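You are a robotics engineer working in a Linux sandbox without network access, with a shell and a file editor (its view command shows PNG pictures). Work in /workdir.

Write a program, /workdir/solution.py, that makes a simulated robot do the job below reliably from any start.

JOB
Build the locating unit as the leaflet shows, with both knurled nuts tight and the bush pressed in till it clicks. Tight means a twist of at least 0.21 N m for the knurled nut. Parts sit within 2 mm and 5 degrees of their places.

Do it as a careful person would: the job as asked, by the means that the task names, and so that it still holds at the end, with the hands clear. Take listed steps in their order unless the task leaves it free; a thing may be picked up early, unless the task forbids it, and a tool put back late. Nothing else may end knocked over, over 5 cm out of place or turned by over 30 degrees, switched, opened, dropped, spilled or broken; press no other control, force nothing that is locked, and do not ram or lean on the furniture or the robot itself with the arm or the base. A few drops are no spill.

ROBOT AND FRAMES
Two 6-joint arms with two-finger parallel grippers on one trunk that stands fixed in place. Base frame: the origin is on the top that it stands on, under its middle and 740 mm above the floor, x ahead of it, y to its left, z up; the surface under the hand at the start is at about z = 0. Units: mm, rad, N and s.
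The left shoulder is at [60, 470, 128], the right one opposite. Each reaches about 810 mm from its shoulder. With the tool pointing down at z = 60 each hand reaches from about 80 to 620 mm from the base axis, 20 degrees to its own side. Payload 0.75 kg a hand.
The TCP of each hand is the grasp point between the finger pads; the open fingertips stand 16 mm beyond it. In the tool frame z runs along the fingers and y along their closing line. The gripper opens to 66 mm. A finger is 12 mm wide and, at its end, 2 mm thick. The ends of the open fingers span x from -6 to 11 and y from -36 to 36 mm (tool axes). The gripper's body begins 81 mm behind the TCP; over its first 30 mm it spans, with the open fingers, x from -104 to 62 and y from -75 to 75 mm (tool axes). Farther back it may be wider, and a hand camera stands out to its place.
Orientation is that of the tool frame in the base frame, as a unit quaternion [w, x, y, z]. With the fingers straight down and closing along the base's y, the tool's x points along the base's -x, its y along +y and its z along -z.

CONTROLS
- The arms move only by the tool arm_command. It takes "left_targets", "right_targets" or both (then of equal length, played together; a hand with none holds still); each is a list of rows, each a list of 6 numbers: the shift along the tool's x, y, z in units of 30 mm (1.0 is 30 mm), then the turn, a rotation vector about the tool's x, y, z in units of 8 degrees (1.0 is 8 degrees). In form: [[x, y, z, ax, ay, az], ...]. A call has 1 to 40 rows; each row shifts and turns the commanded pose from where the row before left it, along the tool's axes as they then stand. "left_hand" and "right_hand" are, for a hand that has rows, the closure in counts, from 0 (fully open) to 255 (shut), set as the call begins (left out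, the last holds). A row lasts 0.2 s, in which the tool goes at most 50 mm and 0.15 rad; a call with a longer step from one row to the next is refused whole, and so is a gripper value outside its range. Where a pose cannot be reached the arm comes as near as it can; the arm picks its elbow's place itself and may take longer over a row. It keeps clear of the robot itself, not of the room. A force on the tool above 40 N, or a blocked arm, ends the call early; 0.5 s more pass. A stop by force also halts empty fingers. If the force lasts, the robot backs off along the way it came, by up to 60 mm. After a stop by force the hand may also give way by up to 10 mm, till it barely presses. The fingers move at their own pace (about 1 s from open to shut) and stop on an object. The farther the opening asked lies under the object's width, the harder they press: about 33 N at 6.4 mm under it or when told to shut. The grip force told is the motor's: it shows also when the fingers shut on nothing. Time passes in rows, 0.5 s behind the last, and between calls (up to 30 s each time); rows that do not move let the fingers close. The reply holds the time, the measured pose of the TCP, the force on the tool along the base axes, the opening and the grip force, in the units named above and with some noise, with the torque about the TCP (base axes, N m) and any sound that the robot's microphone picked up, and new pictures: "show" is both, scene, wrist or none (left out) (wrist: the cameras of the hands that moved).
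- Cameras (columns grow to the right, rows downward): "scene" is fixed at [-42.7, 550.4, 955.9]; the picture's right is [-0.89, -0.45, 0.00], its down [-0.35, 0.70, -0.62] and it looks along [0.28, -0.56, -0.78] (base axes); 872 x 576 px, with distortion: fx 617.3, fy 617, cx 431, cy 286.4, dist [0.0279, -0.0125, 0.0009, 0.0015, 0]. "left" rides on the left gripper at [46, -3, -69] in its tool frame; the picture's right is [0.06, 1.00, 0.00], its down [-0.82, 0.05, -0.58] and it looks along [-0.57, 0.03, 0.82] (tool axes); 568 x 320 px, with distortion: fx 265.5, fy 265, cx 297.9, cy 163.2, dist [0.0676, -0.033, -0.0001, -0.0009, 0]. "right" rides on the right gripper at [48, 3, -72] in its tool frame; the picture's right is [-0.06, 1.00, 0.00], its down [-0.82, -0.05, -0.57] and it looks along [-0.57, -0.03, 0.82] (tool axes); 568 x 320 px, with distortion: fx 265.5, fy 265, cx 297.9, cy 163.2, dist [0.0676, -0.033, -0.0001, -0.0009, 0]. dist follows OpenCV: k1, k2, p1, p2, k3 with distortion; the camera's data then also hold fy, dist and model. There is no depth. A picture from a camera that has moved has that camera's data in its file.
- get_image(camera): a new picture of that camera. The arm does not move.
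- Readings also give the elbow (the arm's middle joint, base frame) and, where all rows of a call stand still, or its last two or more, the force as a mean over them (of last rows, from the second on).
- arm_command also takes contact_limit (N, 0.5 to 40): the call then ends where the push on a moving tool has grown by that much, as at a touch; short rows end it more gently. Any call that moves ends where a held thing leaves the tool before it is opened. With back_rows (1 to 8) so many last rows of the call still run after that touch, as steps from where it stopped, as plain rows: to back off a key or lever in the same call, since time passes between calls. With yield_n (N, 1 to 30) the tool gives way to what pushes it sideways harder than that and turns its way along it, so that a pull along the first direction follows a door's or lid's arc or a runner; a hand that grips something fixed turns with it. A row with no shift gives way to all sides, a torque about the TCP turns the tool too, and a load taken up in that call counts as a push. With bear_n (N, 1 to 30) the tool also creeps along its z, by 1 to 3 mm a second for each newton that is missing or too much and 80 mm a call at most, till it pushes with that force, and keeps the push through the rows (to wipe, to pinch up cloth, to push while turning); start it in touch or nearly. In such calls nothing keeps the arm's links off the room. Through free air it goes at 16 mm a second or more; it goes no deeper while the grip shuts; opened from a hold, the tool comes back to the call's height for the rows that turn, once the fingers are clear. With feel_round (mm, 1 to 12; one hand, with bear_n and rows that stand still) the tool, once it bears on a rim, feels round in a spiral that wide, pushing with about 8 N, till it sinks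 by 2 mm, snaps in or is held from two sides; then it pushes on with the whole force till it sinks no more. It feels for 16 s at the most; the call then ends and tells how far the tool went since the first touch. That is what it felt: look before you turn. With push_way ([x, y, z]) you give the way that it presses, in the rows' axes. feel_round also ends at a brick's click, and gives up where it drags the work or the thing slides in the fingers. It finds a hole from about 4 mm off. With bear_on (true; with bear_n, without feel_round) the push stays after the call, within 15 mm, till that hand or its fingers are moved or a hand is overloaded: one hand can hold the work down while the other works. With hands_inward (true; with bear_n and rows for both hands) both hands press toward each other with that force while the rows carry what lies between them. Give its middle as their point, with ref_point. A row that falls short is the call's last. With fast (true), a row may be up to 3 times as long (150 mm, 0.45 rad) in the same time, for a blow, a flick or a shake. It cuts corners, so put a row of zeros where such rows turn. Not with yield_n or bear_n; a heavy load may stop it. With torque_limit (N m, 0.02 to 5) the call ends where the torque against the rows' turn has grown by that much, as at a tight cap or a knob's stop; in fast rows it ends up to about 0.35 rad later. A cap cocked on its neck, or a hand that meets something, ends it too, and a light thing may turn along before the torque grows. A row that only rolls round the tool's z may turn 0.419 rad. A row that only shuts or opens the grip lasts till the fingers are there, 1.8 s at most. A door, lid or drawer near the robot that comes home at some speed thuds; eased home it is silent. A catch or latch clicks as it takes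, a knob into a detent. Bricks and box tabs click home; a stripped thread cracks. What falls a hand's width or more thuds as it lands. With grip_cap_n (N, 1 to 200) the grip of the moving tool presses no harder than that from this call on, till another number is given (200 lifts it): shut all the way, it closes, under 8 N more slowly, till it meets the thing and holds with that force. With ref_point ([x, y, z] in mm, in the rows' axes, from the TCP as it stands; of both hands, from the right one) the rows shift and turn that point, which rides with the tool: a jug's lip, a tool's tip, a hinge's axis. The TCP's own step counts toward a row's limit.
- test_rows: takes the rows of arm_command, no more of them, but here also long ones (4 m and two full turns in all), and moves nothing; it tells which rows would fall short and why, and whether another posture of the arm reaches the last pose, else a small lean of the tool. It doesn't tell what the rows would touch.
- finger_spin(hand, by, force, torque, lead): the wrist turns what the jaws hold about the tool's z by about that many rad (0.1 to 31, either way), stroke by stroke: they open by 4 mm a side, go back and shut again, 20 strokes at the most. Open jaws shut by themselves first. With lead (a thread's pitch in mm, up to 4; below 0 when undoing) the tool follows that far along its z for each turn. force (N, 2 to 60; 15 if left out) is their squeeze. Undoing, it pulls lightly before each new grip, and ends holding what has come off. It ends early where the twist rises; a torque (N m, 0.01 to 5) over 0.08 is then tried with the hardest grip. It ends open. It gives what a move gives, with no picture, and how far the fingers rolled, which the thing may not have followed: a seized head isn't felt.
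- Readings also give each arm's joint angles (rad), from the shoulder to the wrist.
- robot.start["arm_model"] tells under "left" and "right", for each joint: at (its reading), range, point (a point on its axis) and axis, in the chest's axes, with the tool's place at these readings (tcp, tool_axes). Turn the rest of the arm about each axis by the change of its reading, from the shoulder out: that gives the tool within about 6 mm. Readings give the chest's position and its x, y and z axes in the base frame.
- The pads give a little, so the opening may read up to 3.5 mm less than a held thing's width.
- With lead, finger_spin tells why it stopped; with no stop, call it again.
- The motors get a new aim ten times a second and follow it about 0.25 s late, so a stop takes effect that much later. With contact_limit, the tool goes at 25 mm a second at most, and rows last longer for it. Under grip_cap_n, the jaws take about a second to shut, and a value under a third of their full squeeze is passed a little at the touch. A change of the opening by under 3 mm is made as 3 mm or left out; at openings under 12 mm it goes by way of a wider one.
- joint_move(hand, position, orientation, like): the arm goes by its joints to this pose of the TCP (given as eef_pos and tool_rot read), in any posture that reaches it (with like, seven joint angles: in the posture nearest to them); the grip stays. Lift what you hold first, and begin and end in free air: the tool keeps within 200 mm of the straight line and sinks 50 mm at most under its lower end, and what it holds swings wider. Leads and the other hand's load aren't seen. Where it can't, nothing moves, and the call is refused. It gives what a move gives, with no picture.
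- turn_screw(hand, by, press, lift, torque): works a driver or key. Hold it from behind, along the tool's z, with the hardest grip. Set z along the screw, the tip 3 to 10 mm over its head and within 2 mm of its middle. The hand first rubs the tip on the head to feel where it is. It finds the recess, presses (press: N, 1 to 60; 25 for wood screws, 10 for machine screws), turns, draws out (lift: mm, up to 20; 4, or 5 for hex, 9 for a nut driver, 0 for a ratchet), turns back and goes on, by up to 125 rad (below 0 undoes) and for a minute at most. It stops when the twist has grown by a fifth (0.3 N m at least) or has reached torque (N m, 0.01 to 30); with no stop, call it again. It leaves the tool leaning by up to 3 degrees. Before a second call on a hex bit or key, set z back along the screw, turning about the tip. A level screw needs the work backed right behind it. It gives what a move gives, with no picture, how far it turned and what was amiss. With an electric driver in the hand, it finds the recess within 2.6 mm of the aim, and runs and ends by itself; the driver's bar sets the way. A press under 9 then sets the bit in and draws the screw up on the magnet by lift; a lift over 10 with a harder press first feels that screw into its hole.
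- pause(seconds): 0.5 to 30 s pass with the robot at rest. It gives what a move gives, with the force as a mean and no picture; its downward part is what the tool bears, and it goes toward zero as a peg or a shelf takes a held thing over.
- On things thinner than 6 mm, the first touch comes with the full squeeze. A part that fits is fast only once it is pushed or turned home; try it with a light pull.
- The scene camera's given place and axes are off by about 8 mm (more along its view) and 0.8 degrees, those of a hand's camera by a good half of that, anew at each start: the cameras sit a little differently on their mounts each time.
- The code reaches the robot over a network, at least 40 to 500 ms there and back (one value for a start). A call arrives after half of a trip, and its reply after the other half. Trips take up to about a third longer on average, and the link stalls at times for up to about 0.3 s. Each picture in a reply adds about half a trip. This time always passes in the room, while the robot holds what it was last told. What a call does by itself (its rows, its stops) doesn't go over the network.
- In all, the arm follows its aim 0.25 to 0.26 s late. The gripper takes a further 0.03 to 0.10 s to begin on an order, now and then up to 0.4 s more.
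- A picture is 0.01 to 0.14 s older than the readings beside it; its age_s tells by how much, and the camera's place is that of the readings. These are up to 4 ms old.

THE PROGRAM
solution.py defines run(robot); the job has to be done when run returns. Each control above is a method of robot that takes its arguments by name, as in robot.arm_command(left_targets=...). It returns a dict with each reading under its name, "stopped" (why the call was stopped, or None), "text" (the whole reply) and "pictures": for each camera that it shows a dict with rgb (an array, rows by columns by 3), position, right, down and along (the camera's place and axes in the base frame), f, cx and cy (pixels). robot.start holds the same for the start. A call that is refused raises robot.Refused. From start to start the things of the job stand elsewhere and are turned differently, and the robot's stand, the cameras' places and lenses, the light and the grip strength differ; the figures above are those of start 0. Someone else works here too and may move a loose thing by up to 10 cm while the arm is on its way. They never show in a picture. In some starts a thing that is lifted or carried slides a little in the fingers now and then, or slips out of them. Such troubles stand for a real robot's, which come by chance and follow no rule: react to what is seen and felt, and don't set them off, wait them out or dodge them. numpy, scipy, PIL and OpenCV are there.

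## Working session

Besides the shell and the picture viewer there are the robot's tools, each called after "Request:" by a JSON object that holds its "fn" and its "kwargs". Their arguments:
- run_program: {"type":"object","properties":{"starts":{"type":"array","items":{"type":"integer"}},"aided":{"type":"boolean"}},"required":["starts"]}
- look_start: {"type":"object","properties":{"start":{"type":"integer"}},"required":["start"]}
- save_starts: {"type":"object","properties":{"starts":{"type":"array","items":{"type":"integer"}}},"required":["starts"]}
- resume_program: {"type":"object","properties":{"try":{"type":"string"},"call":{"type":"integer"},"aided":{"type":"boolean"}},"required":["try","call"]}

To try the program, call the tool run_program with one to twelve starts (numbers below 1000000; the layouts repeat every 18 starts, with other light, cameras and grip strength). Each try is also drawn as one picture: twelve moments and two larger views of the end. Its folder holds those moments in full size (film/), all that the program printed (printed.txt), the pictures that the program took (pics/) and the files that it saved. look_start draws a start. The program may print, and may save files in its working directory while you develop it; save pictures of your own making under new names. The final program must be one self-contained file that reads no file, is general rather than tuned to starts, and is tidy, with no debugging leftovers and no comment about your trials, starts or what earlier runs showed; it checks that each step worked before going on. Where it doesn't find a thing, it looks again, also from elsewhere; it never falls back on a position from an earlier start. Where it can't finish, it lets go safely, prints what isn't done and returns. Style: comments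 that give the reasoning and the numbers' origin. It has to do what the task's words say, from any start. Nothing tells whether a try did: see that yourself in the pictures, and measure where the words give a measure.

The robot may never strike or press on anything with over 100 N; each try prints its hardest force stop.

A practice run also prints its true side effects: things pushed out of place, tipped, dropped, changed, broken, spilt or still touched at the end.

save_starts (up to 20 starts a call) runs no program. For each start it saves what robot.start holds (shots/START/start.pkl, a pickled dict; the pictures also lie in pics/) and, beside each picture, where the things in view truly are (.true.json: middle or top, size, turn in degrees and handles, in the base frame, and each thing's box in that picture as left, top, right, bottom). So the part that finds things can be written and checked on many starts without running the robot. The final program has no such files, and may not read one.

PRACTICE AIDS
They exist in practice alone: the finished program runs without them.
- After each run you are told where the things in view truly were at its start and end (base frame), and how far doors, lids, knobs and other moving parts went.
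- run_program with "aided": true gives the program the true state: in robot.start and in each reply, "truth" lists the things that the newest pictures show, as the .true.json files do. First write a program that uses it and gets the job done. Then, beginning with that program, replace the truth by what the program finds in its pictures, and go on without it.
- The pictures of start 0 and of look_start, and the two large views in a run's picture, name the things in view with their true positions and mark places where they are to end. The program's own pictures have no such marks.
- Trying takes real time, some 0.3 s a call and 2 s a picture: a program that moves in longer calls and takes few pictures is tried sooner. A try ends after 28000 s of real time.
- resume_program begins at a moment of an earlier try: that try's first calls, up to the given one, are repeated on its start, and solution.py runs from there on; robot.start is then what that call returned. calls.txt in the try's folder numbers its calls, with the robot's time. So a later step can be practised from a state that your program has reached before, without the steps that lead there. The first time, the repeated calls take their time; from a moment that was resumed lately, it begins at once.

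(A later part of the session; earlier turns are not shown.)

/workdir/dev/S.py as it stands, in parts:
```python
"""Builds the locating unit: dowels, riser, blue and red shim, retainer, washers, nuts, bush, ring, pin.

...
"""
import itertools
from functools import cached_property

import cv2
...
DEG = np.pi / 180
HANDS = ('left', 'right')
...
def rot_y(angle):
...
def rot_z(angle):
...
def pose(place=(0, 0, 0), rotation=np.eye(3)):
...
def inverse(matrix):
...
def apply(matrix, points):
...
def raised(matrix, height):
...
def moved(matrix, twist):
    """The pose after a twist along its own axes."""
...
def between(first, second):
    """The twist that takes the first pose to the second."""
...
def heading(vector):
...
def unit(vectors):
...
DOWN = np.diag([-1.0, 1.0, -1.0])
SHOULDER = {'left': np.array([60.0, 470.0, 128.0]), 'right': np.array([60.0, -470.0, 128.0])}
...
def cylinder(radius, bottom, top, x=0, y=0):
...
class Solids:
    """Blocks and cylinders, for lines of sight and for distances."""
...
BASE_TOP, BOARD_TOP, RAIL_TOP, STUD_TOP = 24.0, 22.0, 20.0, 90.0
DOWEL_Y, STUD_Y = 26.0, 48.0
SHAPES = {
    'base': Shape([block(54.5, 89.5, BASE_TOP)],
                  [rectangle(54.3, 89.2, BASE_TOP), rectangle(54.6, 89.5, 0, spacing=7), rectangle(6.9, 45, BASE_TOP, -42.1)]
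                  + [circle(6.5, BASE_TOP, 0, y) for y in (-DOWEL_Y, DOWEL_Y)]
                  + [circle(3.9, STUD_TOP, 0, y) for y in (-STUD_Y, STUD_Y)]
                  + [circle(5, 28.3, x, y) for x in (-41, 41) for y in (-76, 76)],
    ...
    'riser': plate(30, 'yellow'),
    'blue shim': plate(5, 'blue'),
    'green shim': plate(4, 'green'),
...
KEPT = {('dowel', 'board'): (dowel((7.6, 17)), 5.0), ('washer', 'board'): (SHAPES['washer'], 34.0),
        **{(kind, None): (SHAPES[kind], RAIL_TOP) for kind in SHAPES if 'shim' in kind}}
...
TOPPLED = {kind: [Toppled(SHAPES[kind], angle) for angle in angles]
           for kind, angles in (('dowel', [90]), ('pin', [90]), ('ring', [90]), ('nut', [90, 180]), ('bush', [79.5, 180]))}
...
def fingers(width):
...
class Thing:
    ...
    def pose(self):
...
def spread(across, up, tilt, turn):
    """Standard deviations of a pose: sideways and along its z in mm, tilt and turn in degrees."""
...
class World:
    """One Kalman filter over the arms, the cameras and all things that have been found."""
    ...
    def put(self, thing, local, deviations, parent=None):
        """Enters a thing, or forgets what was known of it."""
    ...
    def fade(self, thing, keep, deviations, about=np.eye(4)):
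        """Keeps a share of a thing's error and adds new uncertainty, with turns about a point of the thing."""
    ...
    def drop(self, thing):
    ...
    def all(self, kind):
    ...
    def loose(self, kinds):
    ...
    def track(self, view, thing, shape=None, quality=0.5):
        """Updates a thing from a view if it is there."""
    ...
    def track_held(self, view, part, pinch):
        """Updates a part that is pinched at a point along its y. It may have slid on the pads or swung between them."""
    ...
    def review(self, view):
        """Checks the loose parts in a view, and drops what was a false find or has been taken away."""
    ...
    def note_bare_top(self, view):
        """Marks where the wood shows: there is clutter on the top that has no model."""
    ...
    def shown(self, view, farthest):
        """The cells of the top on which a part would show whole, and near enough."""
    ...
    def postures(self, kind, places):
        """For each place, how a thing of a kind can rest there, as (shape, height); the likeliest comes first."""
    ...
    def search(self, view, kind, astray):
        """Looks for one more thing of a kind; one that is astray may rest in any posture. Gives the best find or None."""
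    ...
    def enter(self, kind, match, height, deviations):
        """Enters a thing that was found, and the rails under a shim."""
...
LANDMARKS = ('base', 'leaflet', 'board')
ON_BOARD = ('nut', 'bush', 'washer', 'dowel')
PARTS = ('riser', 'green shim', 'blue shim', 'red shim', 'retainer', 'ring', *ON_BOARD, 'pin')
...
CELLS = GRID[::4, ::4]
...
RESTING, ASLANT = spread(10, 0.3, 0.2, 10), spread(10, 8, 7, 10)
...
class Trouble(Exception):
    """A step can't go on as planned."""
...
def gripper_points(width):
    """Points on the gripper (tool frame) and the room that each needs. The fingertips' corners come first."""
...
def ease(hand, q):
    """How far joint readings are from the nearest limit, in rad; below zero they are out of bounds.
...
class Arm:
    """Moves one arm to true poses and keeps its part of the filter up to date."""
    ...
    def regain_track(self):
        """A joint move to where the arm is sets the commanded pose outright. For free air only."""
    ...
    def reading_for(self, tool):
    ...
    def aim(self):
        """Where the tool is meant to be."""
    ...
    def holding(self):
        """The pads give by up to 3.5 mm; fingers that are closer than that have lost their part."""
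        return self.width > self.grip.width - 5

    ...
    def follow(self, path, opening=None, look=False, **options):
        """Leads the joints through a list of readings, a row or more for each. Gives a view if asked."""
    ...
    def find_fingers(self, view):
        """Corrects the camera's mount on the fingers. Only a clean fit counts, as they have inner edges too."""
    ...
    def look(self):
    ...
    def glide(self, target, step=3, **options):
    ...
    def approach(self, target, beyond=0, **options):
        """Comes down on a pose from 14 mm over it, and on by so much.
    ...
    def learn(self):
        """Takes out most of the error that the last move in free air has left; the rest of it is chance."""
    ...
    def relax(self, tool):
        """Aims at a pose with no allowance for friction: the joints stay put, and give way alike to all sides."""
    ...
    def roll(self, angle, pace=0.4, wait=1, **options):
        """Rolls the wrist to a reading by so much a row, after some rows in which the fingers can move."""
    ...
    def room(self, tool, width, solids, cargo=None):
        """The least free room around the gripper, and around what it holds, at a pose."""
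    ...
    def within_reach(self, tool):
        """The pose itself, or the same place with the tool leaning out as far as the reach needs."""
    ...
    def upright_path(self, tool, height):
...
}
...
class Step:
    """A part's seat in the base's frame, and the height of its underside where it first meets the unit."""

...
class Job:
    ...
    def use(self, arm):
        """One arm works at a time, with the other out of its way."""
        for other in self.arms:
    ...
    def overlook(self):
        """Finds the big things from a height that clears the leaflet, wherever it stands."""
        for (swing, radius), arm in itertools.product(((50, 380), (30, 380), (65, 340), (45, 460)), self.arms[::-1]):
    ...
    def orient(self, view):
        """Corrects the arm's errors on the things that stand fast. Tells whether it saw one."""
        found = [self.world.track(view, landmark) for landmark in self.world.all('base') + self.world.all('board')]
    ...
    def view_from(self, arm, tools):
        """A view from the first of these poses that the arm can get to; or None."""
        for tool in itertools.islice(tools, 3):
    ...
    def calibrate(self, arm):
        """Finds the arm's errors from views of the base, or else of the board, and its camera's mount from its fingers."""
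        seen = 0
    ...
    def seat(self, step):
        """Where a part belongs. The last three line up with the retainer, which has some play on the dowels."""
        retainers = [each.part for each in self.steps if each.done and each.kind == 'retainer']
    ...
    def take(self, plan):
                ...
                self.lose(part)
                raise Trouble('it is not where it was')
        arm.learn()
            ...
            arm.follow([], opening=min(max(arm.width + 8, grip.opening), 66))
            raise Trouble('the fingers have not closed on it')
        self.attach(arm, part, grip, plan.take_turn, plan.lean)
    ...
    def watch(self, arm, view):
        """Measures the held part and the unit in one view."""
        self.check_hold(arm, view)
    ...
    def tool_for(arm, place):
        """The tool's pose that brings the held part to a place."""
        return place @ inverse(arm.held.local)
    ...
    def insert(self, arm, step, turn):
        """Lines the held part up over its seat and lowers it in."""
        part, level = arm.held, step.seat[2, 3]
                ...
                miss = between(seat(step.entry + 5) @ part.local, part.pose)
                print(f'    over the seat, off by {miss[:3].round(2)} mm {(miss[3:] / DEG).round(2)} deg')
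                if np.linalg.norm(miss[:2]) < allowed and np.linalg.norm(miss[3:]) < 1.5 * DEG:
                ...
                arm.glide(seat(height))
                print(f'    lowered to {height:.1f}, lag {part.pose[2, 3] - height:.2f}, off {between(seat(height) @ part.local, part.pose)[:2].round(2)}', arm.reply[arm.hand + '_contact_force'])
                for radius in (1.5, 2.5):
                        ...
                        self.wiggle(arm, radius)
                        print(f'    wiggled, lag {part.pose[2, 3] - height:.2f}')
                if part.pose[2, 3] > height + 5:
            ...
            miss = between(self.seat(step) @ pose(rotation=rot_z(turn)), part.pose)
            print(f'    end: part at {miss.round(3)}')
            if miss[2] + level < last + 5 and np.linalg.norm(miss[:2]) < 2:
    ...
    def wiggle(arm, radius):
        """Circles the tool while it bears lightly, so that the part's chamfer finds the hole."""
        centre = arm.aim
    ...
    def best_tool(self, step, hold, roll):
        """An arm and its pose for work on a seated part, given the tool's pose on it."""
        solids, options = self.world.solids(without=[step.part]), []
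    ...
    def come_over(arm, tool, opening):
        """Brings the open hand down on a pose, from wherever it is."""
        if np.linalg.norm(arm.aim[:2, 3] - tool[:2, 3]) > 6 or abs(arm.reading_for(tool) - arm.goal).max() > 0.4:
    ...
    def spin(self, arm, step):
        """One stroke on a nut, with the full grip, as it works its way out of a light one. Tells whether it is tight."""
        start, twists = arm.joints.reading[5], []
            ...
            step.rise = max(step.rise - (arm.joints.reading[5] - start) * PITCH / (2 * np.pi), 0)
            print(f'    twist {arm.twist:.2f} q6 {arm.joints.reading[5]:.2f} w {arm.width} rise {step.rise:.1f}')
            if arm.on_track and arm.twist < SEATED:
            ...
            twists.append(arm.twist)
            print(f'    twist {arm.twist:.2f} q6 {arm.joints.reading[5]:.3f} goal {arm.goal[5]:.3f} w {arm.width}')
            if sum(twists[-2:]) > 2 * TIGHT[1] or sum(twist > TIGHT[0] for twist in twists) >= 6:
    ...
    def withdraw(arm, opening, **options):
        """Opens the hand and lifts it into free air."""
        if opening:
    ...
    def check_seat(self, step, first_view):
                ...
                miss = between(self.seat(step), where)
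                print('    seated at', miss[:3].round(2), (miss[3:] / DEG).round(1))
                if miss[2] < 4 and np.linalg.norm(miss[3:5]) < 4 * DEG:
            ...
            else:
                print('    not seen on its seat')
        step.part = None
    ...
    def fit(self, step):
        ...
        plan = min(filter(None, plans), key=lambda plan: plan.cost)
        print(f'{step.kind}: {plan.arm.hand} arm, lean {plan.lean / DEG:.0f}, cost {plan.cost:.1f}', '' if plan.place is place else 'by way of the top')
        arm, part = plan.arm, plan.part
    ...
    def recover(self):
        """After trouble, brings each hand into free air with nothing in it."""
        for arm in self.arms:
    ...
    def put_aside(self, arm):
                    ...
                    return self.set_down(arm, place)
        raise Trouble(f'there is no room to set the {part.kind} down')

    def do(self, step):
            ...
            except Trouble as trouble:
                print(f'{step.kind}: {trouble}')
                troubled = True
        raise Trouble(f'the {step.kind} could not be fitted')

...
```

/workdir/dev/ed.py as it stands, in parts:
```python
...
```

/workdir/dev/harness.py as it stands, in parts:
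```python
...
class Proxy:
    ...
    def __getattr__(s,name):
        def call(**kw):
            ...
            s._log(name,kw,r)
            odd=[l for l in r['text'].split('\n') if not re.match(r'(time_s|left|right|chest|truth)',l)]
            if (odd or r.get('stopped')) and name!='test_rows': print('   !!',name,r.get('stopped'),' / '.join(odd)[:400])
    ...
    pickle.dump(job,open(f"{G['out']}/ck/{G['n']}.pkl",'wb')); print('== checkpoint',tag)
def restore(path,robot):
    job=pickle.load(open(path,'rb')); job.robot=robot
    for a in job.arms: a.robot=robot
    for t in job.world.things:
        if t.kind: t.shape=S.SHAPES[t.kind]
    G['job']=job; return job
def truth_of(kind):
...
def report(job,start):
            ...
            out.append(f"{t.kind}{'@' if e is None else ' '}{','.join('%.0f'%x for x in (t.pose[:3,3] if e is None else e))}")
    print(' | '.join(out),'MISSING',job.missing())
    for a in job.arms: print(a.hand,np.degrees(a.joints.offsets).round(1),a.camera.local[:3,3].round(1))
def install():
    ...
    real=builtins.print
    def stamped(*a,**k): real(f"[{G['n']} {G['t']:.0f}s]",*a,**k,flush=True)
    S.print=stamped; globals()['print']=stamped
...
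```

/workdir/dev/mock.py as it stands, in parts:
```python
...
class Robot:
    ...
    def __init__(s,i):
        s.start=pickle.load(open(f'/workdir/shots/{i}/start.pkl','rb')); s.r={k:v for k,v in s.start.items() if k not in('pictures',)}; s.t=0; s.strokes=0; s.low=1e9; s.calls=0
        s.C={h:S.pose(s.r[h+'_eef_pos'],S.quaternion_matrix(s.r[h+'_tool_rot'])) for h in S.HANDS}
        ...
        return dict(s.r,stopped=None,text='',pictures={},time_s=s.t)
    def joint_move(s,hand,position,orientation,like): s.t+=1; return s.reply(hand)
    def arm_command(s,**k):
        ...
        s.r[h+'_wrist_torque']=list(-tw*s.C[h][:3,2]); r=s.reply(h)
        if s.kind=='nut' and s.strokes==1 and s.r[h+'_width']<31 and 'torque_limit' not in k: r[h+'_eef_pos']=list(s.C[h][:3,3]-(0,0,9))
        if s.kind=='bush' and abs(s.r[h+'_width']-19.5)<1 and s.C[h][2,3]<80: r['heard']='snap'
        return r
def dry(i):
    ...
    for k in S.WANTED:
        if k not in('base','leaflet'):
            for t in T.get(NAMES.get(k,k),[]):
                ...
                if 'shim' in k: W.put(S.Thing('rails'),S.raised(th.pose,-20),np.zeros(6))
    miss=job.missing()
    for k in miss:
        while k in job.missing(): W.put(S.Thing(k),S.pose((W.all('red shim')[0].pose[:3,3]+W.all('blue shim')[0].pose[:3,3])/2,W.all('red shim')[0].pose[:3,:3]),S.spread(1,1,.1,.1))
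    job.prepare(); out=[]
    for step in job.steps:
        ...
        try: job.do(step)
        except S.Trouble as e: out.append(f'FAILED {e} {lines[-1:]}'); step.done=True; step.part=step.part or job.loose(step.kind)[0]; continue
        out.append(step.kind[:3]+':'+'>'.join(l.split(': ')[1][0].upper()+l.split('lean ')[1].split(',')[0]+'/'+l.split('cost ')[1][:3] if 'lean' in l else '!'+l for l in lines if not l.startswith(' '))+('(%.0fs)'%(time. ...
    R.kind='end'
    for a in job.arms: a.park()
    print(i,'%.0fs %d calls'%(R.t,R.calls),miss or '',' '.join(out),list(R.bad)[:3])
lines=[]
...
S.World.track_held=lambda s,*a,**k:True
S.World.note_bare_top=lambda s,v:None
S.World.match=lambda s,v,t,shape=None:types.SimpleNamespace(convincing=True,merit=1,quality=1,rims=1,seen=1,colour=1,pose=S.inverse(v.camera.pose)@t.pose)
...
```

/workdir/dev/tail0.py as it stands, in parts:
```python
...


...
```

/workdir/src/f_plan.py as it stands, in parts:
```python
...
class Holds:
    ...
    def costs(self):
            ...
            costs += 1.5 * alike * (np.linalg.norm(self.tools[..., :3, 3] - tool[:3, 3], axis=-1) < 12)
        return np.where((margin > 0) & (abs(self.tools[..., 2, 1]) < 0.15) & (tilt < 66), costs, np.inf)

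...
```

```bash
cd /workdir; export OMP_NUM_THREADS=1 OPENBLAS_NUM_THREADS=1; export PYTHONPATH=$PYTHONPATH:/workdir/dev; cat > src/g_job.py <<'E'
# ---------------------------------------------------------------------------------------------- finding things

WANTED = {kind: 2 if kind in ('nut', 'washer', 'dowel') else 1 for kind in LANDMARKS + PARTS}
# The cells that a hand can reach, leaning by up to 65 degrees; behind the arms' feet the top ends.
REACH = np.min([np.linalg.norm((CELLS - SHOULDER[hand])[..., :2], axis=2) for hand in HANDS], axis=0)
WORK_AREA = (REACH > 120) & (REACH < 700) & (CELLS[..., 0] > np.where(abs(CELLS[..., 1]) < 400, -60, 100))


class Bench:
    """Both arms and what is known of the top in front of them."""

    def __init__(self, robot):
        self.world = World()
        self.arms = [Arm(robot, self.world, hand) for hand in HANDS]
        self.last_seen = {}

    @property
    def base(self):
        return self.world.all('base')[0]

    def use(self, arm):
        """One arm works at a time, with the other out of its way."""
        for other in self.arms:
            if other is not arm:
                other.park()
        return arm

    def missing(self, kinds):
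        return [kind for kind in kinds if len(self.world.all(kind)) < WANTED[kind]]

    def lose(self, part):
        self.last_seen[part.kind] = part.pose[:3, 3]
        self.world.drop(part)

    def view_from(self, arm, tools):
        """A view from the first of these poses that the arm can get to; or None."""
        for tool in itertools.islice(tools, 3):
            try:
                return self.use(arm).travel(tool, opening=66, look=True)
            except Trouble:
                for each in self.arms:
                    each.regain_track()
        return None

    def views_of(self, place, distance, tilt, turns, leeway=40):
        """Views of a place, taken as they are asked for: one for each turn of the nearer hand, then of the other."""
        for arm in sorted(self.arms, key=lambda arm: np.linalg.norm(SHOULDER[arm.hand] - place) + 0.2 * np.linalg.norm(arm.aim[:3, 3] - place)):
            for turn in turns:
                view = self.view_from(arm, arm.viewpoints(place, distance, tilt, turn, leeway))
                if view:
                    self.orient(view)
                    yield view

    def orient(self, view):
        """Corrects the arm's errors on the things that stand fast. Tells whether it saw one."""
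        found = [self.world.track(view, landmark) for landmark in self.world.all('base') + self.world.all('board')]
        self.world.note_bare_top(view)
        return any(found)

    def discover(self, view, kinds, astray=False):
        for kind in kinds:
            while self.missing([kind]) and (find := self.world.search(view, kind, astray)):
                self.world.enter(kind, *find)
                t, m = self.world.all(kind)[-1], find[0]  # dbg
                print(f'    found {kind} {t.pose[:3, 3].round()} up {t.shape.own[2, 2]:.1f} aslant {find[2] is ASLANT} q {m.quality:.2f} r {m.rims:.2f} c {m.colour:.2f} seen {m.seen:.2f} d {m.pose[2, 3]:.0f}')  # dbg

    def overlook(self):
        """Finds the big things from a height that clears the leaflet, wherever it stands."""
        for (swing, radius), arm in itertools.product(((50, 380), (30, 380), (65, 340), (45, 460), (10, 320), (40, 240)), self.arms[::-1]):
            if not self.missing(LANDMARKS):
                break
            turn = rot_z(swing * DEG * (1 if arm.hand == 'right' else -1))
            tool = pose(SHOULDER[arm.hand] + turn @ (radius, 0, 210), turn @ rot_y(-12 * DEG) @ DOWN)
            view = self.view_from(arm, [tool])
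            if view:
                arm.find_fingers(view)
                self.orient(view)
                self.discover(view, LANDMARKS)

    def calibrate(self, arm):
        """Finds the arm's errors from views of the base, or else of the board, and its camera's mount from its fingers."""
        seen = 0
        for landmark in self.world.all('base') + self.world.all('board'):
            for distance, tilt, turn in ((300, 15, 0), (250, 30, -65), (230, 5, -130), (230, 20, 0), (250, 30, 65), (230, 5, 130), (260, 15, -20)):
                view = self.view_from(arm, arm.viewpoints(landmark.pose[:3, 3] + (0, 0, BASE_TOP), distance, tilt, turn, 20))
                if view:
                    arm.find_fingers(view)
                    seen += self.orient(view)
            if seen >= 4:
                return

    def survey(self, kinds, near, turn, astray):
        """Looks where these kinds can be, first near a place, until none is missing or all has been seen."""
        cells = CELLS.reshape(-1, 3)
        fitting = np.any([list(map(bool, self.world.postures(kind, cells[:, :2], astray))) for kind in kinds], axis=0)
        unseen, weight = WORK_AREA & fitting.reshape(WORK_AREA.shape), np.exp(-np.linalg.norm(CELLS - near, axis=2) / 250)
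        views = 0
        while self.missing(kinds) and unseen.any() and views < 25:
            farthest = min(450, *map(sight, self.missing(kinds)))
            place = cells[(cv2.GaussianBlur(unseen * weight, (0, 0), 3) * unseen).argmax()]
            unseen &= np.linalg.norm(CELLS - place, axis=2) > 65
            for view in itertools.islice(self.views_of(place + (0, 0, 20), 0.68 * farthest, 20, [turn], 160), 1):
                self.world.review(view)
                self.discover(view, kinds, astray)
                unseen &= ~self.world.shown(view, farthest)
                views += 1

    def confirm(self, kinds):
        """Looks from other sides at the parts that were seen only once."""
        for part in self.world.loose(kinds):
            views = self.views_of(apply(part.pose, part.shape.skin.mean(0)), 210, 30, (70, -70))
            while part.credit == 1 and (view := next(views, None)):
                self.world.review(view)

    def find(self, kinds, near, astray=False):
        """Searches in rounds, each from another side; the later ones also take parts that aren't where they are kept."""
        for turn, anywhere in ((0, astray), (80, astray), (-80, True), (140, True)):
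            self.survey(kinds, near, turn, anywhere)
            self.confirm([kind for kind in kinds if kind in PARTS])

    def prepare(self):
        """Calibrates both arms and finds everything, so that no hand comes low near something unknown."""
        for arm in self.arms:
            arm.regain_track()
            arm.follow(arm.upright_path(arm.aim, 330))
        self.overlook()
        self.find(['base', 'board'], np.array([300, 0, 0]))
        if self.missing(['base', 'board']):
            raise Stuck('the base plate and the parts board were not both found')
        for arm in self.arms:
            self.calibrate(arm)
        self.find(ON_BOARD, self.world.all('board')[0].pose[:3, 3])
        self.find([kind for kind in PARTS if kind not in ON_BOARD], self.base.pose[:3, 3])


# ---------------------------------------------------------------------------------------------- the job

# How well a part's pose in the hand is known before a picture of it.
IN_HAND = np.array([0.8, 0.4, 0.8, 0.6 * DEG, 0.8 * DEG, 0.6 * DEG])
# A nut starts on the thread 9 mm over its seat and goes down by 1.5 mm a turn.
THREAD, PITCH = 9.0, 1.5
# Twists as read, which is with up to 0.08 N m of the wrist's own friction. Over SEATED the nut bears on its washer.
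# It is turned to the higher of TIGHT; the lower, still over the 0.21 N m asked, will do where the fingers slip.
SEATED, TIGHT = 0.15, (0.3, 0.42)


class Step:
    """A part's seat in the base's frame, and the height of its underside where it first meets the unit."""

    def __init__(self, kind, y, seat, entry):
        self.kind, self.entry, self.part, self.done = kind, entry, None, False
        self.rise = self.twist = 0.0    # of a nut: how far it has yet to go, and the last twist on it
        self.seat = pose((0, y, seat), rot_z(np.pi / 2))


def leaflet_steps(side):
    """The leaflet's order; the green shim is spare. Of each pair, the one on the given side comes first."""
    return ([Step('dowel', y * DOWEL_Y, 4, BASE_TOP) for y in (side, -side)]
            + [Step(kind, 0, seat, STUD_TOP) for kind, seat in (('riser', 24), ('blue shim', 54), ('red shim', 59), ('retainer', 62))]
            + [Step('washer', y * STUD_Y, 76, STUD_TOP) for y in (side, -side)]
            + [Step('nut', y * STUD_Y, 80, STUD_TOP) for y in (side, -side)]
            + [Step('bush', 0, 63, 76), Step('ring', 0, 80, 80), Step('pin', 0, 65, 92)])


class Job(Bench):
    def __init__(self, robot):
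        super().__init__(robot)
        self.steps = leaflet_steps(1)

    def prepare(self):
        """Pairs are begun on the side away from the parts board, so that no part is carried over its twin."""
        super().prepare()
        self.steps = leaflet_steps(1 if apply(inverse(self.base.pose), self.world.all('board')[0].pose[:3, 3])[1] < 0 else -1)

    def seat(self, step):
        """Where a part belongs. The last three line up with the retainer, which has some play on the dowels."""
        retainers = [each.part for each in self.steps if each.done and each.kind == 'retainer']
        shift = retainers[0].local[:2, 3] if step.kind in ('bush', 'ring', 'pin') else (0, 0)
        return self.base.pose @ pose((*shift, 0)) @ step.seat

    def orient_on_unit(self, view):
        for thing in [self.base] + [step.part for step in self.steps if step.done][-4:]:
            self.world.track(view, thing)

    # ---- taking and setting down

    def take(self, part, plan):
        """Picks a part up, with two close looks at it on the way, as someone may have moved it."""
        arm, grip = self.use(plan.arm), plan.grip
        frame = part.shape.own @ pose(rotation=rot_z(plan.take_turn))
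        hold = frame @ grip.tool(plan.lean)
        arm.tried.append(part.pose @ hold)
        for height in (90, 40):
            target = arm.within_reach(raised(part.pose @ hold, height))
            view = arm.travel(target, opening=grip.opening, look=True) if height == 90 else arm.approach(target, look=True)
            self.world.fade(part, 1, spread(1, 0, 0, 1))
            if not self.world.track(view, part):
                self.lose(part)
                raise Trouble('it is not where it was')
        arm.learn()
        arm.approach(raised(part.pose @ hold, 25), beyond=17)
        arm.learn()
        arm.glide(part.pose @ hold)
        arm.follow([], opening=0)
        arm.follow([])
        arm.grip = grip
        if not arm.holding:
            self.lose(part)
            arm.follow([], opening=min(max(arm.width + 8, grip.opening), 66))
            raise Trouble('the fingers have not closed on it')
        # The fingers have centred the part and squared it to themselves; along them it is where it was.
        meant = inverse(grip.tool(plan.lean))
        slip = between(meant, inverse(arm.tool.pose) @ part.pose @ frame) * (1, 0, 1, 0, 1, 0)
        self.world.put(part, moved(meant, slip), np.zeros(6), arm.tool)
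        self.world.fade(part, 1, IN_HAND, grip.pinch)
        arm.held, arm.bias, part.shape = part, np.zeros(6), SHAPES[part.kind]
        arm.glide(raised(arm.aim, 25))
        self.check_hold(arm, arm.glide(arm.within_reach(raised(arm.aim, 20)), 8, look=True))

    def check_hold(self, arm, view):
        if not arm.holding:
            raise Trouble('it has slipped out')
        self.world.track_held(view, arm.held, arm.grip.pinch)

    @staticmethod
    def tool_for(arm, place):
        """The tool's pose that brings the held part to a place."""
        return place @ inverse(arm.held.local)

    def set_down(self, arm, place):
        """Puts the held part on the top. One that is laid on its side may roll, so it has to be found again."""
        part = arm.held
        self.check_hold(arm, arm.travel(arm.within_reach(raised(self.tool_for(arm, place), 30)), look=True))
        arm.approach(raised(self.tool_for(arm, place), 8))
        arm.learn()
        arm.glide(raised(self.tool_for(arm, place), -1.5), 2)
        arm.follow([], opening=arm.grip.width + 12)
        arm.held = None
        self.world.put(part, pose((*part.pose[:2, 3], 0), rot_z(heading(part.pose[:3, 0]))), spread(2, 0.3, 0.2, 3))
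        if place[2, 2] < 0.9:
            self.lose(part)
        arm.glide(arm.within_reach(raised(arm.aim, 40)), 6)

    def put_aside(self, arm):
        """Sets the held part down on a free spot, upright if the hand can do that."""
        part, solids = arm.held, self.world.solids(without=[arm.held])
        ways = [shape.own @ pose(rotation=rot_z(turn)) for shape in [part.shape] + TOPPLED.get(part.kind, []) for turn in (0, np.pi)]
        turns = heading(part.pose[:3, 0]) + np.array([0, 30, -30, 60, -60, 90]) * DEG
        for way, spot, turn in itertools.product(ways, free_spots(self.world, part, arm.aim[:3, 3])[:150], turns):
            place = pose(spot, rot_z(turn)) @ way
            tool = self.tool_for(arm, place)
            if (min(ease(arm.hand, arm.reading_for(raised(tool, up))) for up in (0, 45)) > 0.1
                    and arm.room(raised(tool, 5), arm.width + PLAY, solids) > 1):
                return self.set_down(arm, place)
        raise Trouble(f'there is no room to set the {part.kind} down')

    @staticmethod
    def withdraw(arm, opening, **options):
        """Opens the hand and lifts it into free air."""
        if opening:
            arm.follow([], opening=opening)
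        view = arm.glide(arm.within_reach(raised(arm.aim, 35)), 5, **options)
        arm.regain_track()
        return view

    # ---- putting a part in

    def watch(self, arm, view):
        """Measures the held part and the unit in one view."""
        self.check_hold(arm, view)
        self.orient_on_unit(view)

    def insert(self, arm, step, turn):
        """Lines the held part up over its seat and lowers it in."""
        part, level = arm.held, step.seat[2, 3]

        def seat(height):
            return self.tool_for(arm, raised(self.seat(step), height - level) @ pose(rotation=rot_z(turn)))

        self.watch(arm, arm.travel(arm.within_reach(seat(step.entry + 35)), look=True))
        arm.learn()
        arm.tried.append(seat(level))
        for _ in range(4):
            # Each move ends about a millimetre off by chance; the chamfers take up to 1.5 mm.
            for allowed in (0.7, 0.9, 1.1, 1.3, 1.5):
                self.watch(arm, arm.approach(seat(step.entry + 5), look=True))
                arm.learn()
                miss = between(seat(step.entry + 5) @ part.local, part.pose)
                print(f'    over the seat, off by {miss[:3].round(2)} mm {(miss[3:] / DEG).round(2)} deg')  # dbg
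                if np.linalg.norm(miss[:2]) < allowed and np.linalg.norm(miss[3:]) < 1.5 * DEG:
                    break
            # The part is let go a little early where the fingers would meet the unit.
            solids, last = self.world.solids(without=[part]), step.entry - 3.5 if step.kind == 'nut' else level - 1.5
            while arm.room(seat(last), arm.width + 1, solids) < 0.8 and last < step.entry:
                last += 0.5
            # The arm is soft, so a part that catches shows as the hand staying behind.
            for height in [*np.arange(step.entry - 5, last + 3, -10), last]:
                arm.glide(seat(height))
                print(f'    lowered to {height:.1f}, lag {part.pose[2, 3] - height:.2f}, off {between(seat(height) @ part.local, part.pose)[:2].round(2)}', arm.reply[arm.hand + '_contact_force'])  # dbg
                for radius in (1.5, 2.5):
                    if part.pose[2, 3] > height + 3.5:
                        self.wiggle(arm, radius)
                        print(f'    wiggled, lag {part.pose[2, 3] - height:.2f}')  # dbg
                if part.pose[2, 3] > height + 5:
                    break
            self.watch(arm, arm.look())
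            miss = between(self.seat(step) @ pose(rotation=rot_z(turn)), part.pose)
            print(f'    end: part at {miss.round(3)}')  # dbg
            if miss[2] + level < last + 5 and np.linalg.norm(miss[:2]) < 2:
                return
            arm.glide(seat(step.entry + 12))
        raise Trouble('it does not go in')

    @staticmethod
    def wiggle(arm, radius):
        """Circles the tool while it bears lightly, so that the part's chamfer finds the hole."""
        centre = arm.aim
        poses = [pose(radius * np.array([np.cos(a), np.sin(a), 0])) @ centre for a in np.arange(9) * np.pi / 4]
        arm.follow([arm.reading_for(each) for each in poses + [centre]])

    def leave_on_unit(self, arm, step):
        step.part, arm.held = arm.held, None
        step.rise, step.twist = THREAD if step.kind == 'nut' else 0.0, 0.0
        self.world.put(step.part, raised(step.seat, step.rise), spread(0.5, 1, 1, 0.5), self.base)

    def rise_of(self, step, view):
        """How high a part sits over its seat: 0 once a view shows it down, and None if it isn't there at all."""
        part, depth, hanging = step.part, step.entry - step.seat[2, 3], []
        for view in itertools.chain([view] if view else [], self.views_of(self.seat(step)[:3, 3] + (0, 0, depth / 2), 175, 35, (60, -60))):
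            self.orient_on_unit(view)
            found = []
            for rise in np.arange(0, depth + 6, 6):
                self.world.put(part, raised(step.seat, rise), spread(0.6, 3, 2, 0.7), self.base)
                match = self.world.match(view, part)
                if match.convincing:
                    found.append((match.merit + 0.1 * (rise == 0), view.camera.pose @ match.pose))
            if found:
                where = max(found, key=lambda entry: entry[0])[1]
                miss = between(self.seat(step), where)
                print('    seated at', miss[:3].round(2), (miss[3:] / DEG).round(1))  # dbg
                # One view tells the height to some 2 mm, while a part that has caught hangs 6 mm high or more.
                if miss[2] < 4 and np.linalg.norm(miss[3:5]) < 4 * DEG:
                    self.world.put(part, step.seat, spread(0.4, 1.5 if step.kind == 'bush' else 0.2, 1 if step.kind == 'dowel' else 0.3, 0.5), self.base)
                    self.world.track(view, part)
                    return 0.0
                hanging.append(inverse(self.base.pose) @ where)
            else:  # dbg
                print('    not seen on its seat')  # dbg
            if len(hanging) == 2:
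                self.world.put(part, hanging[1], spread(1, 2, 2, 1), self.base)
                return max(hanging[1][2, 3] - step.seat[2, 3], 4)
        self.world.put(part, step.seat, spread(0.5, 1, 1, 0.5), self.base)
        return None

    def check_seat(self, step, view=None, allowed=0.0):
        """Makes sure that a part has gone down. One that hangs too high counts as loose again."""
        part, rise = step.part, self.rise_of(step, view)
        if rise is not None and rise <= allowed:
            return rise
        step.part = None
        if rise is None:
            self.lose(part)
            raise Trouble('it is not on its seat')
        self.world.put(part, part.pose, spread(1, 2, 2, 1))
        raise Trouble('it has not gone down')

    # ---- work on a part that is in

    def best_tool(self, step, hold, roll):
        """An arm and its pose for work on a seated part, given the tool's pose on it."""
        solids, options = self.world.solids(without=[step.part]), []
        leans = [0] if step.kind == 'nut' else np.arange(0, 31, 3) * DEG
        for arm, lean, turn in itertools.product(self.arms, leans, np.arange(0, 360, 10) * DEG):
            out = heading(self.seat(step)[:2, 3] - SHOULDER[arm.hand][:2])
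            tool = pose(self.seat(step)[:3, 3], rot_z(out) @ rot_y(-lean) @ rot_z(turn)) @ hold
            readings = np.array([arm.reading_for(raised(tool, up)) for up in (0, 26)])
            margin = ease(arm.hand, readings).min()
            if margin > 0:
                away = np.linalg.norm(arm.aim[:3, 3] - tool[:3, 3]) > 150
                cost = lean / (3 * DEG) + abs(readings[0, 5] - roll) + 2 * away + 4 * max(0, 0.25 - margin)
                options.append((cost + 15 * max(0, BENT + 0.1 - readings[0, 2]), arm, tool))
        for _, arm, tool in sorted(options, key=lambda option: option[0]):
            if arm.room(raised(tool, 3), 42 if step.kind == 'nut' else 19, solids) > 2:
                return self.use(arm), tool
        raise Trouble('no hand reaches it on the unit')

    @staticmethod
    def come_over(arm, tool, opening):
        """Brings the open hand down on a pose, from wherever it is."""
        if np.linalg.norm(arm.aim[:2, 3] - tool[:2, 3]) > 6 or abs(arm.reading_for(tool) - arm.goal).max() > 0.4:
            arm.travel(arm.within_reach(raised(tool, 35)), opening=opening)
        arm.approach(raised(tool, 5), opening=opening)
        arm.learn()

    @staticmethod
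    def spin(arm, step):
        """One stroke on a nut, with the full grip, as it works its way out of a light one. Tells whether it is tight."""
        start, twists = arm.joints.reading[5], []
        if step.twist > SEATED:
            arm.follow([], opening=0)
        else:
            # A stop comes a quarter of a second late, so the last turns are made slowly.
            with suppress(Trouble):
                arm.roll(STROKE, 0.4 if step.rise > 2.4 else 0.16, opening=0, torque_limit=0.2)
            step.rise = max(step.rise - (arm.joints.reading[5] - start) * PITCH / (2 * np.pi), 0)
            print(f'    twist {arm.twist:.2f} q6 {arm.joints.reading[5]:.2f} w {arm.width} rise {step.rise:.1f}')  # dbg
            if arm.width < GRIPS['nut'][0] - 6:
                raise Trouble('the fingers have lost it')
            if arm.on_track and arm.twist < SEATED:
                return False
        # On the washer the twist grows by about 1 N m a radian; it is read after each small turn.
        while arm.goal[5] < 2.92 and (len(twists) < 3 or max(twists[-2:]) > SEATED):
            arm.roll(arm.goal[5] + 0.05, wait=0)
            twists.append(arm.twist)
            print(f'    twist {arm.twist:.2f} q6 {arm.joints.reading[5]:.3f} goal {arm.goal[5]:.3f} w {arm.width}')  # dbg
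            if sum(twists[-2:]) > 2 * TIGHT[1] or sum(twist > TIGHT[0] for twist in twists) >= 6:
                return True
        step.twist = max(twists[-2:], default=arm.twist)
        return False

    def regrip(self, arm, step):
        """Opens on a nut, rolls back and looks at it. Tells whether the hand is still well placed for a stroke."""
        arm.relax(self.seat(step) @ self.nut_hold(step))
        view = arm.roll(-STROKE, wait=3, opening=42, look=True)
        self.orient_on_unit(view)
        self.world.put(step.part, raised(step.seat, step.rise), spread(0.4, 2.5, 0.7, 0.5), self.base)
        # A nut that is plainly higher than its turns suggest has been late to take on the thread.
        found = self.world.match(view, step.part).convincing  # dbg
        if self.world.track(view, step.part) and between(step.seat, step.part.local)[2] > step.rise + 3:
            step.rise = between(step.seat, step.part.local)[2] - 1
        miss = between(arm.tool.pose, self.seat(step) @ self.nut_hold(step))
        print(f'    stroke: found {found} nut at {between(step.seat, step.part.local).round(2)} tool miss {miss[:3].round(1)}')  # dbg
        return np.linalg.norm(miss[:2]) < 4 and abs(miss[2]) < 4.5

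    @staticmethod
    def nut_hold(step):
        """The fingertips end 4 mm over the nut's foot, so that the pads cover its knurl."""
        return pose((0, 0, step.rise + 20), DOWN)

    def tighten(self, step, arm):
        """Screws a nut down, stroke by stroke; an arm that has just put it on makes the first."""
        for _ in range(14):
            if not arm:
                arm, tool = self.best_tool(step, self.nut_hold(step), -STROKE)
                self.come_over(arm, tool, 42)
                arm.glide(tool)
                arm.relax(tool)
            if self.spin(arm, step):
                # The twist has shown that it is there, whether or not a view does.
                if self.rise_of(step, self.withdraw(arm, 42, look=True)):
                    raise Trouble('it has got tight over its seat')
                return
            if not arm.on_track:
                self.withdraw(arm, 42)
                arm = None
            elif not self.regrip(arm, step):
                arm = None
        raise Trouble('it does not get tight')

    @property
    def clicked(self):
        return any(sound in arm.heard for arm in self.arms for sound in ('snap', 'click'))

    def press(self, step):
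        """Presses on the bush's flange with the tips of the fingers until it snaps in, which takes some 26 N."""
        # Each 3 mm past the touch add some 4 N. Should friction in the reading bring the robot's force stop too
        # early, longer strides carry a little past it.
        for stride in (3, 9, 18):
            if self.clicked:
                return
            arm, tool = self.best_tool(step, pose((0, 0, 17), DOWN) @ pose((-3, 0, -15.5)), 0)
            self.come_over(arm, raised(tool, 6), 19.5)
            with suppress(Trouble):
                for depth in range(0, 40, stride):
                    arm.glide(raised(tool, -depth), stride / 2 if depth else 2)
                    print('    press', depth, (arm.tool.pose[:3, 3] - tool[:3, 3]).round(2), arm.reply[arm.hand + '_contact_force'], arm.heard)  # dbg
                    if self.clicked:
                        break
                arm.glide(raised(tool, 10), 5)
            self.withdraw(arm, None)
        if not self.clicked:
            raise Trouble('it has not clicked')

    # ---- the steps

    def fetch(self, step):
        """Brings a part to its seat and gives the arm that holds it there; or None if it was set down on the way."""
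        if self.missing([step.kind]):
            self.find([step.kind], self.last_seen.get(step.kind, self.base.pose[:3, 3]), astray=True)
        if self.missing([step.kind]):
            raise Stuck(f'a {step.kind} was not found')
        place, depth = self.seat(step), step.entry - step.seat[2, 3]
        plans = {part: plan_for(self.world, self.arms, part, place, depth) for part in self.world.loose([step.kind])}
        part, plan = min(plans.items(), key=lambda entry: entry[1].cost)
        if not plan.arm:
            self.lose(part)
            raise Trouble('no hand can take it as it seems to lie')
        print(f'  {step.kind}: {plan.arm.hand} arm, lean {plan.lean / DEG:.0f}, cost {plan.cost:.1f}, shift {plan.grip.pinch[0, 3]}', '' if plan.place is place else 'by way of the top')  # dbg
        self.take(part, plan)
        if plan.place is not place:
            return self.set_down(plan.arm, plan.place @ pose(rotation=rot_z(plan.put_turn)))
        self.insert(plan.arm, step, plan.put_turn)
        self.leave_on_unit(plan.arm, step)
        return plan.arm

    def finish(self, step, arm):
        """Checks a part that has been put in, and tightens or presses it. The arm, if any, still holds it."""
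        if step.kind == 'nut':
            if not arm:
                step.rise = self.check_seat(step, allowed=THREAD + 3)
            self.tighten(step, arm)
        else:
            self.check_seat(step, arm and self.withdraw(arm, arm.grip.width + 12, look=True))
        if step.kind == 'bush':
            self.press(step)
        step.done = True

    def recover(self, step=None):
        """After trouble, brings each hand into free air with nothing in it."""
        for arm in self.arms:
            if arm.held and not arm.holding:
                # What slips out over its seat may well have dropped into it.
                if step and np.linalg.norm((arm.held.pose - self.seat(step))[:2, 3]) < 8:
                    self.leave_on_unit(arm, step)
                else:
                    self.lose(arm.held)
                    arm.held = None
            if arm.aim[2, 3] < 160 or not arm.on_track:
                self.withdraw(arm, None if arm.held else min(arm.width + 10, 66))
            if arm.held:
                self.put_aside(arm)

    def do(self, step):
        troubled = False
        for arm in self.arms:
            arm.tried = []
        for _ in range(12):
            try:
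                if troubled:
                    self.recover(step)
                troubled = False
                arm = None if step.part else self.fetch(step)
                if step.part:
                    return self.finish(step, arm)
            except Trouble as trouble:
                print(f'{step.kind}: {trouble}')
                troubled = True
        raise Stuck(f'the {step.kind} could not be fitted')

    def leave(self):
        """Sets down what is held and takes both hands out of the way."""
        for _ in range(3):
            try:
                self.recover()
                for arm in self.arms:
                    arm.park()
                return
            except Trouble as trouble:
                print(f'Clearing the hands: {trouble}')


def run(robot):
    job = Job(robot)
    try:
        job.prepare()
        for step in job.steps:
            job.do(step)
        print('The locating unit is built.')
    except (Trouble, Stuck) as reason:
        print(f'Stopped, as {reason}. Not done:', ', '.join(step.kind for step in job.steps if not step.done))
    job.leave()
E
cat > tmp/e4.py <<'E'
from ed import *
sub('a',"import itertools\n","import itertools\nfrom contextlib import suppress\n")
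sub('e','''        """The pads give by up to 3.5 mm; fingers that are closer than that have lost their part."""
        return self.width > self.grip.width - 5''','''        """The pads give by up to 3.5 mm; fingers that are closer than that have lost their part."""
        return -5 < self.width - self.grip.width < 2''')
sub('f',"""        return np.where((margin > 0) & (abs(self.tools[..., 2, 1]) < 0.15) & (tilt < 66), costs, np.inf)""","""        # The fingers close level, unless a plate lies aslant and leaves no choice.
        level = abs(self.tools[..., 2, 1]) < (0.6 if SHAPES[self.grip.kind].period else 0.15)
        return np.where((margin > 0) & level & (tilt < 66), costs, np.inf)""")
p='/workdir/dev/harness.py'
sub(p,"""    def stamped(*a,**k): real(f"[{G['n']} {G['t']:.0f}s]",*a,**k,flush=True)""","""    vf=open(G['out']+'/verbose.txt','a')
    def stamped(*a,**k):
        s=' '.join(map(str,a)); real(f"[{G['n']} {G['t']:.0f}s]",s,file=vf,flush=True)
        if G.get('loud') or not s.startswith((' ','==')): real(f"[{G['n']}]",s[:200 if 'Traceback' not in s else 3000],flush=True)""")
sub(p,"if not re.match(r'(time_s|left|right|chest|truth)',l)]","if not re.match(r'(time_s|left|right|chest|truth|stops so far)',l)]")
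sub(p,"""    print(' | '.join(out),'MISSING',job.missing())
    for a in job.arms: print(a.hand,""","""    print(' ',' | '.join(out),'MISSING',job.missing(S.WANTED))
    for a in job.arms: print(' ',a.hand,""")
sub(p,"job=pickle.load(open(path,'rb')); job.robot=robot","job=pickle.load(open(path,'rb'))")
sub(p,"""    for t in job.world.things:
        if t.kind: t.shape=S.SHAPES[t.kind]
""","""    for t in job.world.things:
        if t.kind: t.shape=fresh(t)
""")
sub(p,"def restore(","""def fresh(t):
    sh=t.shape
    if isinstance(sh,S.Toppled): return min(S.TOPPLED[t.kind],key=lambda x:abs(x.own[2,2]-sh.own[2,2]))
    if t.kind=='dowel' and t.parent is None and abs(t.pose[2,3]-5)<2: return S.KEPT['dowel','board'][0]
    return S.SHAPES[t.kind]
def restore(""")
p='/workdir/dev/mock.py'
sub(p,"""            if s.kind=='nut'""" if 0 else """        if s.kind=='nut' and s.strokes==1 and s.r[h+'_width']<31 and 'torque_limit' not in k: r[h+'_eef_pos']=list(s.C[h][:3,3]-(0,0,9))\n""","")
sub(p,"    def joint_move(","""    def test_rows(s,**k):
        h='left' if 'left_targets' in k else 'right'; C=s.C[h]; s.tests+=1
        for row in k[h+'_targets']: C=S.moved(C,np.array(row)*S.ROW)
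        sol=S.Solids([S.cylinder(95,0,130,*S.SHOULDER[h][:2])]); G=S.gripper_points(66)
        return dict(text='would fall short' if (sol.distance(S.apply(C,G[:,:3]))-G[:,3]).min()<0 else 'ok')
    def joint_move(""")
sub(p,"s.low=1e9;","s.low=1e9; s.tests=0;")
sub(p,"        if k not in('base','leaflet'):","        if k not in('base','leaflet'):")
sub(p,"miss=job.missing()","miss=job.missing(S.WANTED)")
sub(p,"while k in job.missing():","while job.missing([k]):")
sub(p,"    job.prepare(); out=[]","    for t in W.things: t.credit=3\n    job.prepare(); out=[]")
sub(p,"except S.Trouble as e:","except S.Stuck as e:")
sub(p,"job.loose(step.kind)[0]","W.loose([step.kind])[0]")
sub(p,"""l.split('cost ')[1][:3] if 'lean' in l else '!'+l for l in lines if not l.startswith(' '))""","""l.split('cost ')[1][:3]+('' if 'shift 0' in l else 's'+l.split('shift ')[1][:3]) if 'lean' in l else '!'+l for l in lines if not l.startswith('   '))""")
sub(p,"""'%.0fs %d calls'%(R.t,R.calls)""","""'%.0fs %d calls %d tests'%(R.t,R.calls,R.tests)""")
sub(p,"""    for a in job.arms: a.park()
""","""    job.leave()
""")
sub(p,"S.World.note_bare_top","S.World.review=lambda s,v:None\nS.World.note_bare_top")
E
python tmp/e4.py
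cat > build.sh <<'E'
#!/bin/bash
# build.sh: joins src/*.py into dev/S.py and (without the "# dbg" lines) solution.py; "build.sh dev" puts the dev harness into solution.py instead
cd /workdir; cat src/[a-z]_*.py > dev/S.py
grep -v '# dbg$' dev/S.py > dev/clean.py
if [ -n "$1" ]; then cp dev/tail0.py solution.py; else cp dev/clean.py solution.py; fi
python -c "import ast;ast.parse(open('dev/S.py').read());ast.parse(open('dev/clean.py').read())"
E
./build.sh; time (python dev/mock.py 0 1 2 3 4 5 6 7 8 > tmp/m0.txt & python dev/mock.py 9 10 11 12 13 14 15 16 17 > tmp/m1.txt; wait); cat tmp/m0.txt tmp/m1.txt | cut -c1-600
```

```text
0 740s 273 calls 0 tests  dow:R0/0.0 dow:R0/0.2 ris:R0/1.0 blu:L-15/1.5 red:L-15/1.5 ret:L-15/2.1 was:R0/1.2 was:R0/0.6 nut:R0/1.0 nut:R0/0.4 bus:R0/0.6 rin:R0/0.8 pin:R0/0.0 []
1 916s 309 calls 81 tests  dow:L-30/2.6 dow:R-20/2.1 ris:L-30/4.6s20. blu:L0/0.2 red:L-25/5.8s49. ret:L0/0.1 was:R-40/4.9 was:R-15/2.7 nut:R0/6.1>L0/0.7 nut:R0/6.0>L0/0.8 bus:R-30/3.8 rin:R-25/3.3 pin:L-15/2.4 []
2 905s 306 calls 1 tests  dow:L-15/2.3 dow:R-20/2.0 ris:L0/0.2 blu:L0/0.2 red:L0/0.2 ret:L-5/1.7 was:R-40/5.2 was:R-15/2.9 nut:R-20/7.5>L0/0.4(7s) nut:R-5/6.6>L0/0.3 bus:R-30/4.0 rin:R-30/3.5 pin:L0/0.0 []
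3 742s 272 calls 2 tests  dow:R0/0.0 dow:R0/0.2 ris:L-15/1.8 blu:L-15/1.6 red:L-15/1.7 ret:L-15/2.0 was:R0/0.7 was:R0/0.6 nut:R0/0.4 nut:R0/0.4 bus:R0/0.6 rin:R0/0.9 pin:R-35/4.1 []
4 831s 287 calls 2 tests  dow:R-10/1.4 dow:R0/0.7 ris:L-10/2.4 blu:L0/0.5 red:L0/0.5 ret:L0/0.4 was:R-15/2.9 was:R0/1.0 nut:R-5/5.9>L0/0.3(6s) nut:R0/1.4 bus:R0/1.6 rin:L-20/3.7 pin:R-5/1.4 []
5 882s 304 calls 0 tests  dow:R-30/2.7 dow:R-15/1.7 ris:L0/0.2 blu:L0/0.2 red:L0/0.2 ret:L0/0.2 was:R-35/4.8 was:R-10/2.4 nut:R-10/6.6>L0/0.6(7s) nut:R0/5.7>L0/0.7 bus:R-25/3.6 rin:L0/0.9 pin:R-30/2.7 []
6 828s 289 calls 0 tests  dow:R-20/1.9 dow:R-10/1.0 ris:L0/0.1 blu:L0/0.2 red:L0/0.2 ret:R-15/2.6 was:R-30/3.9 was:R-5/1.4 nut:R0/6.4>L0/0.7 nut:R0/1.3 bus:R-15/2.5 rin:R-15/2.0 pin:R-20/2.1 []
7 779s 275 calls 0 tests  dow:R0/0.1 dow:R0/0.2 ris:L-5/1.1 blu:L-5/0.8 red:L-5/0.7 ret:L-5/0.9 was:R-5/1.7 was:R0/0.6 nut:R0/2.9 nut:R0/0.4 bus:R0/0.6 rin:L-20/3.5 pin:R0/0.1 []
8 757s 273 calls 1 tests  dow:R0/0.0 dow:R0/0.2 ris:R0/1.2 blu:L-15/1.9 red:L-15/2.0 ret:L-15/2.4 was:R-5/1.4 was:R0/0.6 nut:R0/1.5 nut:R0/0.4 bus:R0/0.6 rin:R0/0.3 pin:R0/0.0 []
9 903s 305 calls 3 tests  dow:L-15/2.3 dow:R-20/2.7 ris:L-25/3.8 blu:L0/0.8 red:L-5/1.2 ret:L0/0.7 was:R-30/4.8 was:R-5/2.3 nut:R0/5.8>L0/0.5 nut:R0/6.4>L0/0.9 bus:R-20/3.8 rin:R-15/3.1 pin:R-45/5.3 []
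10 824s 287 calls 5 tests ['green shim'] dow:R5/1.5 dow:R0/0.8 ris:L-5/1.9 blu:L0/0.6 red:L0/0.6 ret:L0/0.5 was:R-10/2.9 was:R0/1.3 nut:R-5/6.4>L0/0.4 nut:R0/1.5 bus:R0/1.8 rin:L-45/7.5 pin:R-5/1.2 []
11 828s 290 calls 16 tests ['green shim'] dow:R-10/1.4 dow:R0/0.5 ris:L0/0.2 blu:L0/0.2 red:L-25/2.5 ret:L-15/2.8 was:R-20/3.1 was:R0/0.8 nut:R0/6.9>L0/1.2 nut:R0/0.5 bus:R-5/1.7 rin:L0/0.1 pin:R-10/1.3 []
12 850s 292 calls 1 tests  dow:R-15/1.3 dow:R0/0.3 ris:L-5/1.6 blu:L0/0.2 red:L0/0.2 ret:L-5/1.5 was:R-20/3.0 was:R0/0.6 nut:R0/6.4>L0/0.7 nut:R0/0.4 bus:R-10/1.9 rin:R-10/1.7 pin:R-15/1.5 []
13 754s 273 calls 1 tests  dow:R0/0.0 dow:R0/0.2 ris:R0/2.5s20. blu:L-15/1.6 red:L-15/1.9 ret:L-15/2.1 was:R0/1.2 was:R0/0.6 nut:R0/1.0 nut:R0/0.4 bus:R0/0.6 rin:R0/0.0 pin:R0/0.3 []
14 845s 290 calls 11 tests  dow:R-15/1.8 dow:R0/0.8 ris:L0/0.4 blu:L0/0.4 red:L-10/1.3 ret:L0/0.4 was:R-20/3.5 was:R0/1.1 nut:R-5/5.7>L0/0.2(7s) nut:R0/0.8 bus:R-10/2.4 rin:R-10/2.6 pin:L-10/2.0 []
15 843s 293 calls 0 tests  dow:R-20/1.7 dow:R-5/0.7 ris:L0/0.6 blu:L0/0.2 red:L0/0.2 ret:L0/0.1 was:R-25/3.6 was:R0/1.0 nut:R0/6.1>L0/0.6 nut:R0/0.8 bus:R-15/2.4 rin:R-25/3.7 pin:L-5/1.6 []
16 912s 307 calls 43 tests  dow:L-25/2.3 dow:R-15/1.5 ris:L0/0.4 blu:L0/0.2 red:L0/0.2 ret:L0/1.6s20. was:R-35/4.5 was:R-10/2.0 nut:L-10/6.7>L0/0.1(7s) nut:R0/7.0>L0/1.1 bus:R-20/3.1 rin:R-20/2.5 pin:L0/0.6 []
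17 867s 305 calls 7 tests  dow:R-25/2.3 dow:R-10/1.4 ris:L0/0.1 blu:L0/0.2 red:L-10/1.0 ret:L0/0.4 was:R-30/4.0 was:R-10/1.9 nut:R0/6.1>L0/0.6 nut:R0/6.1>L0/0.7 bus:R-20/2.9 rin:L0/1.0 pin:R-25/2.4 []
real	1m19.708s
user	2m26.251s
sys	0m0.699s
```

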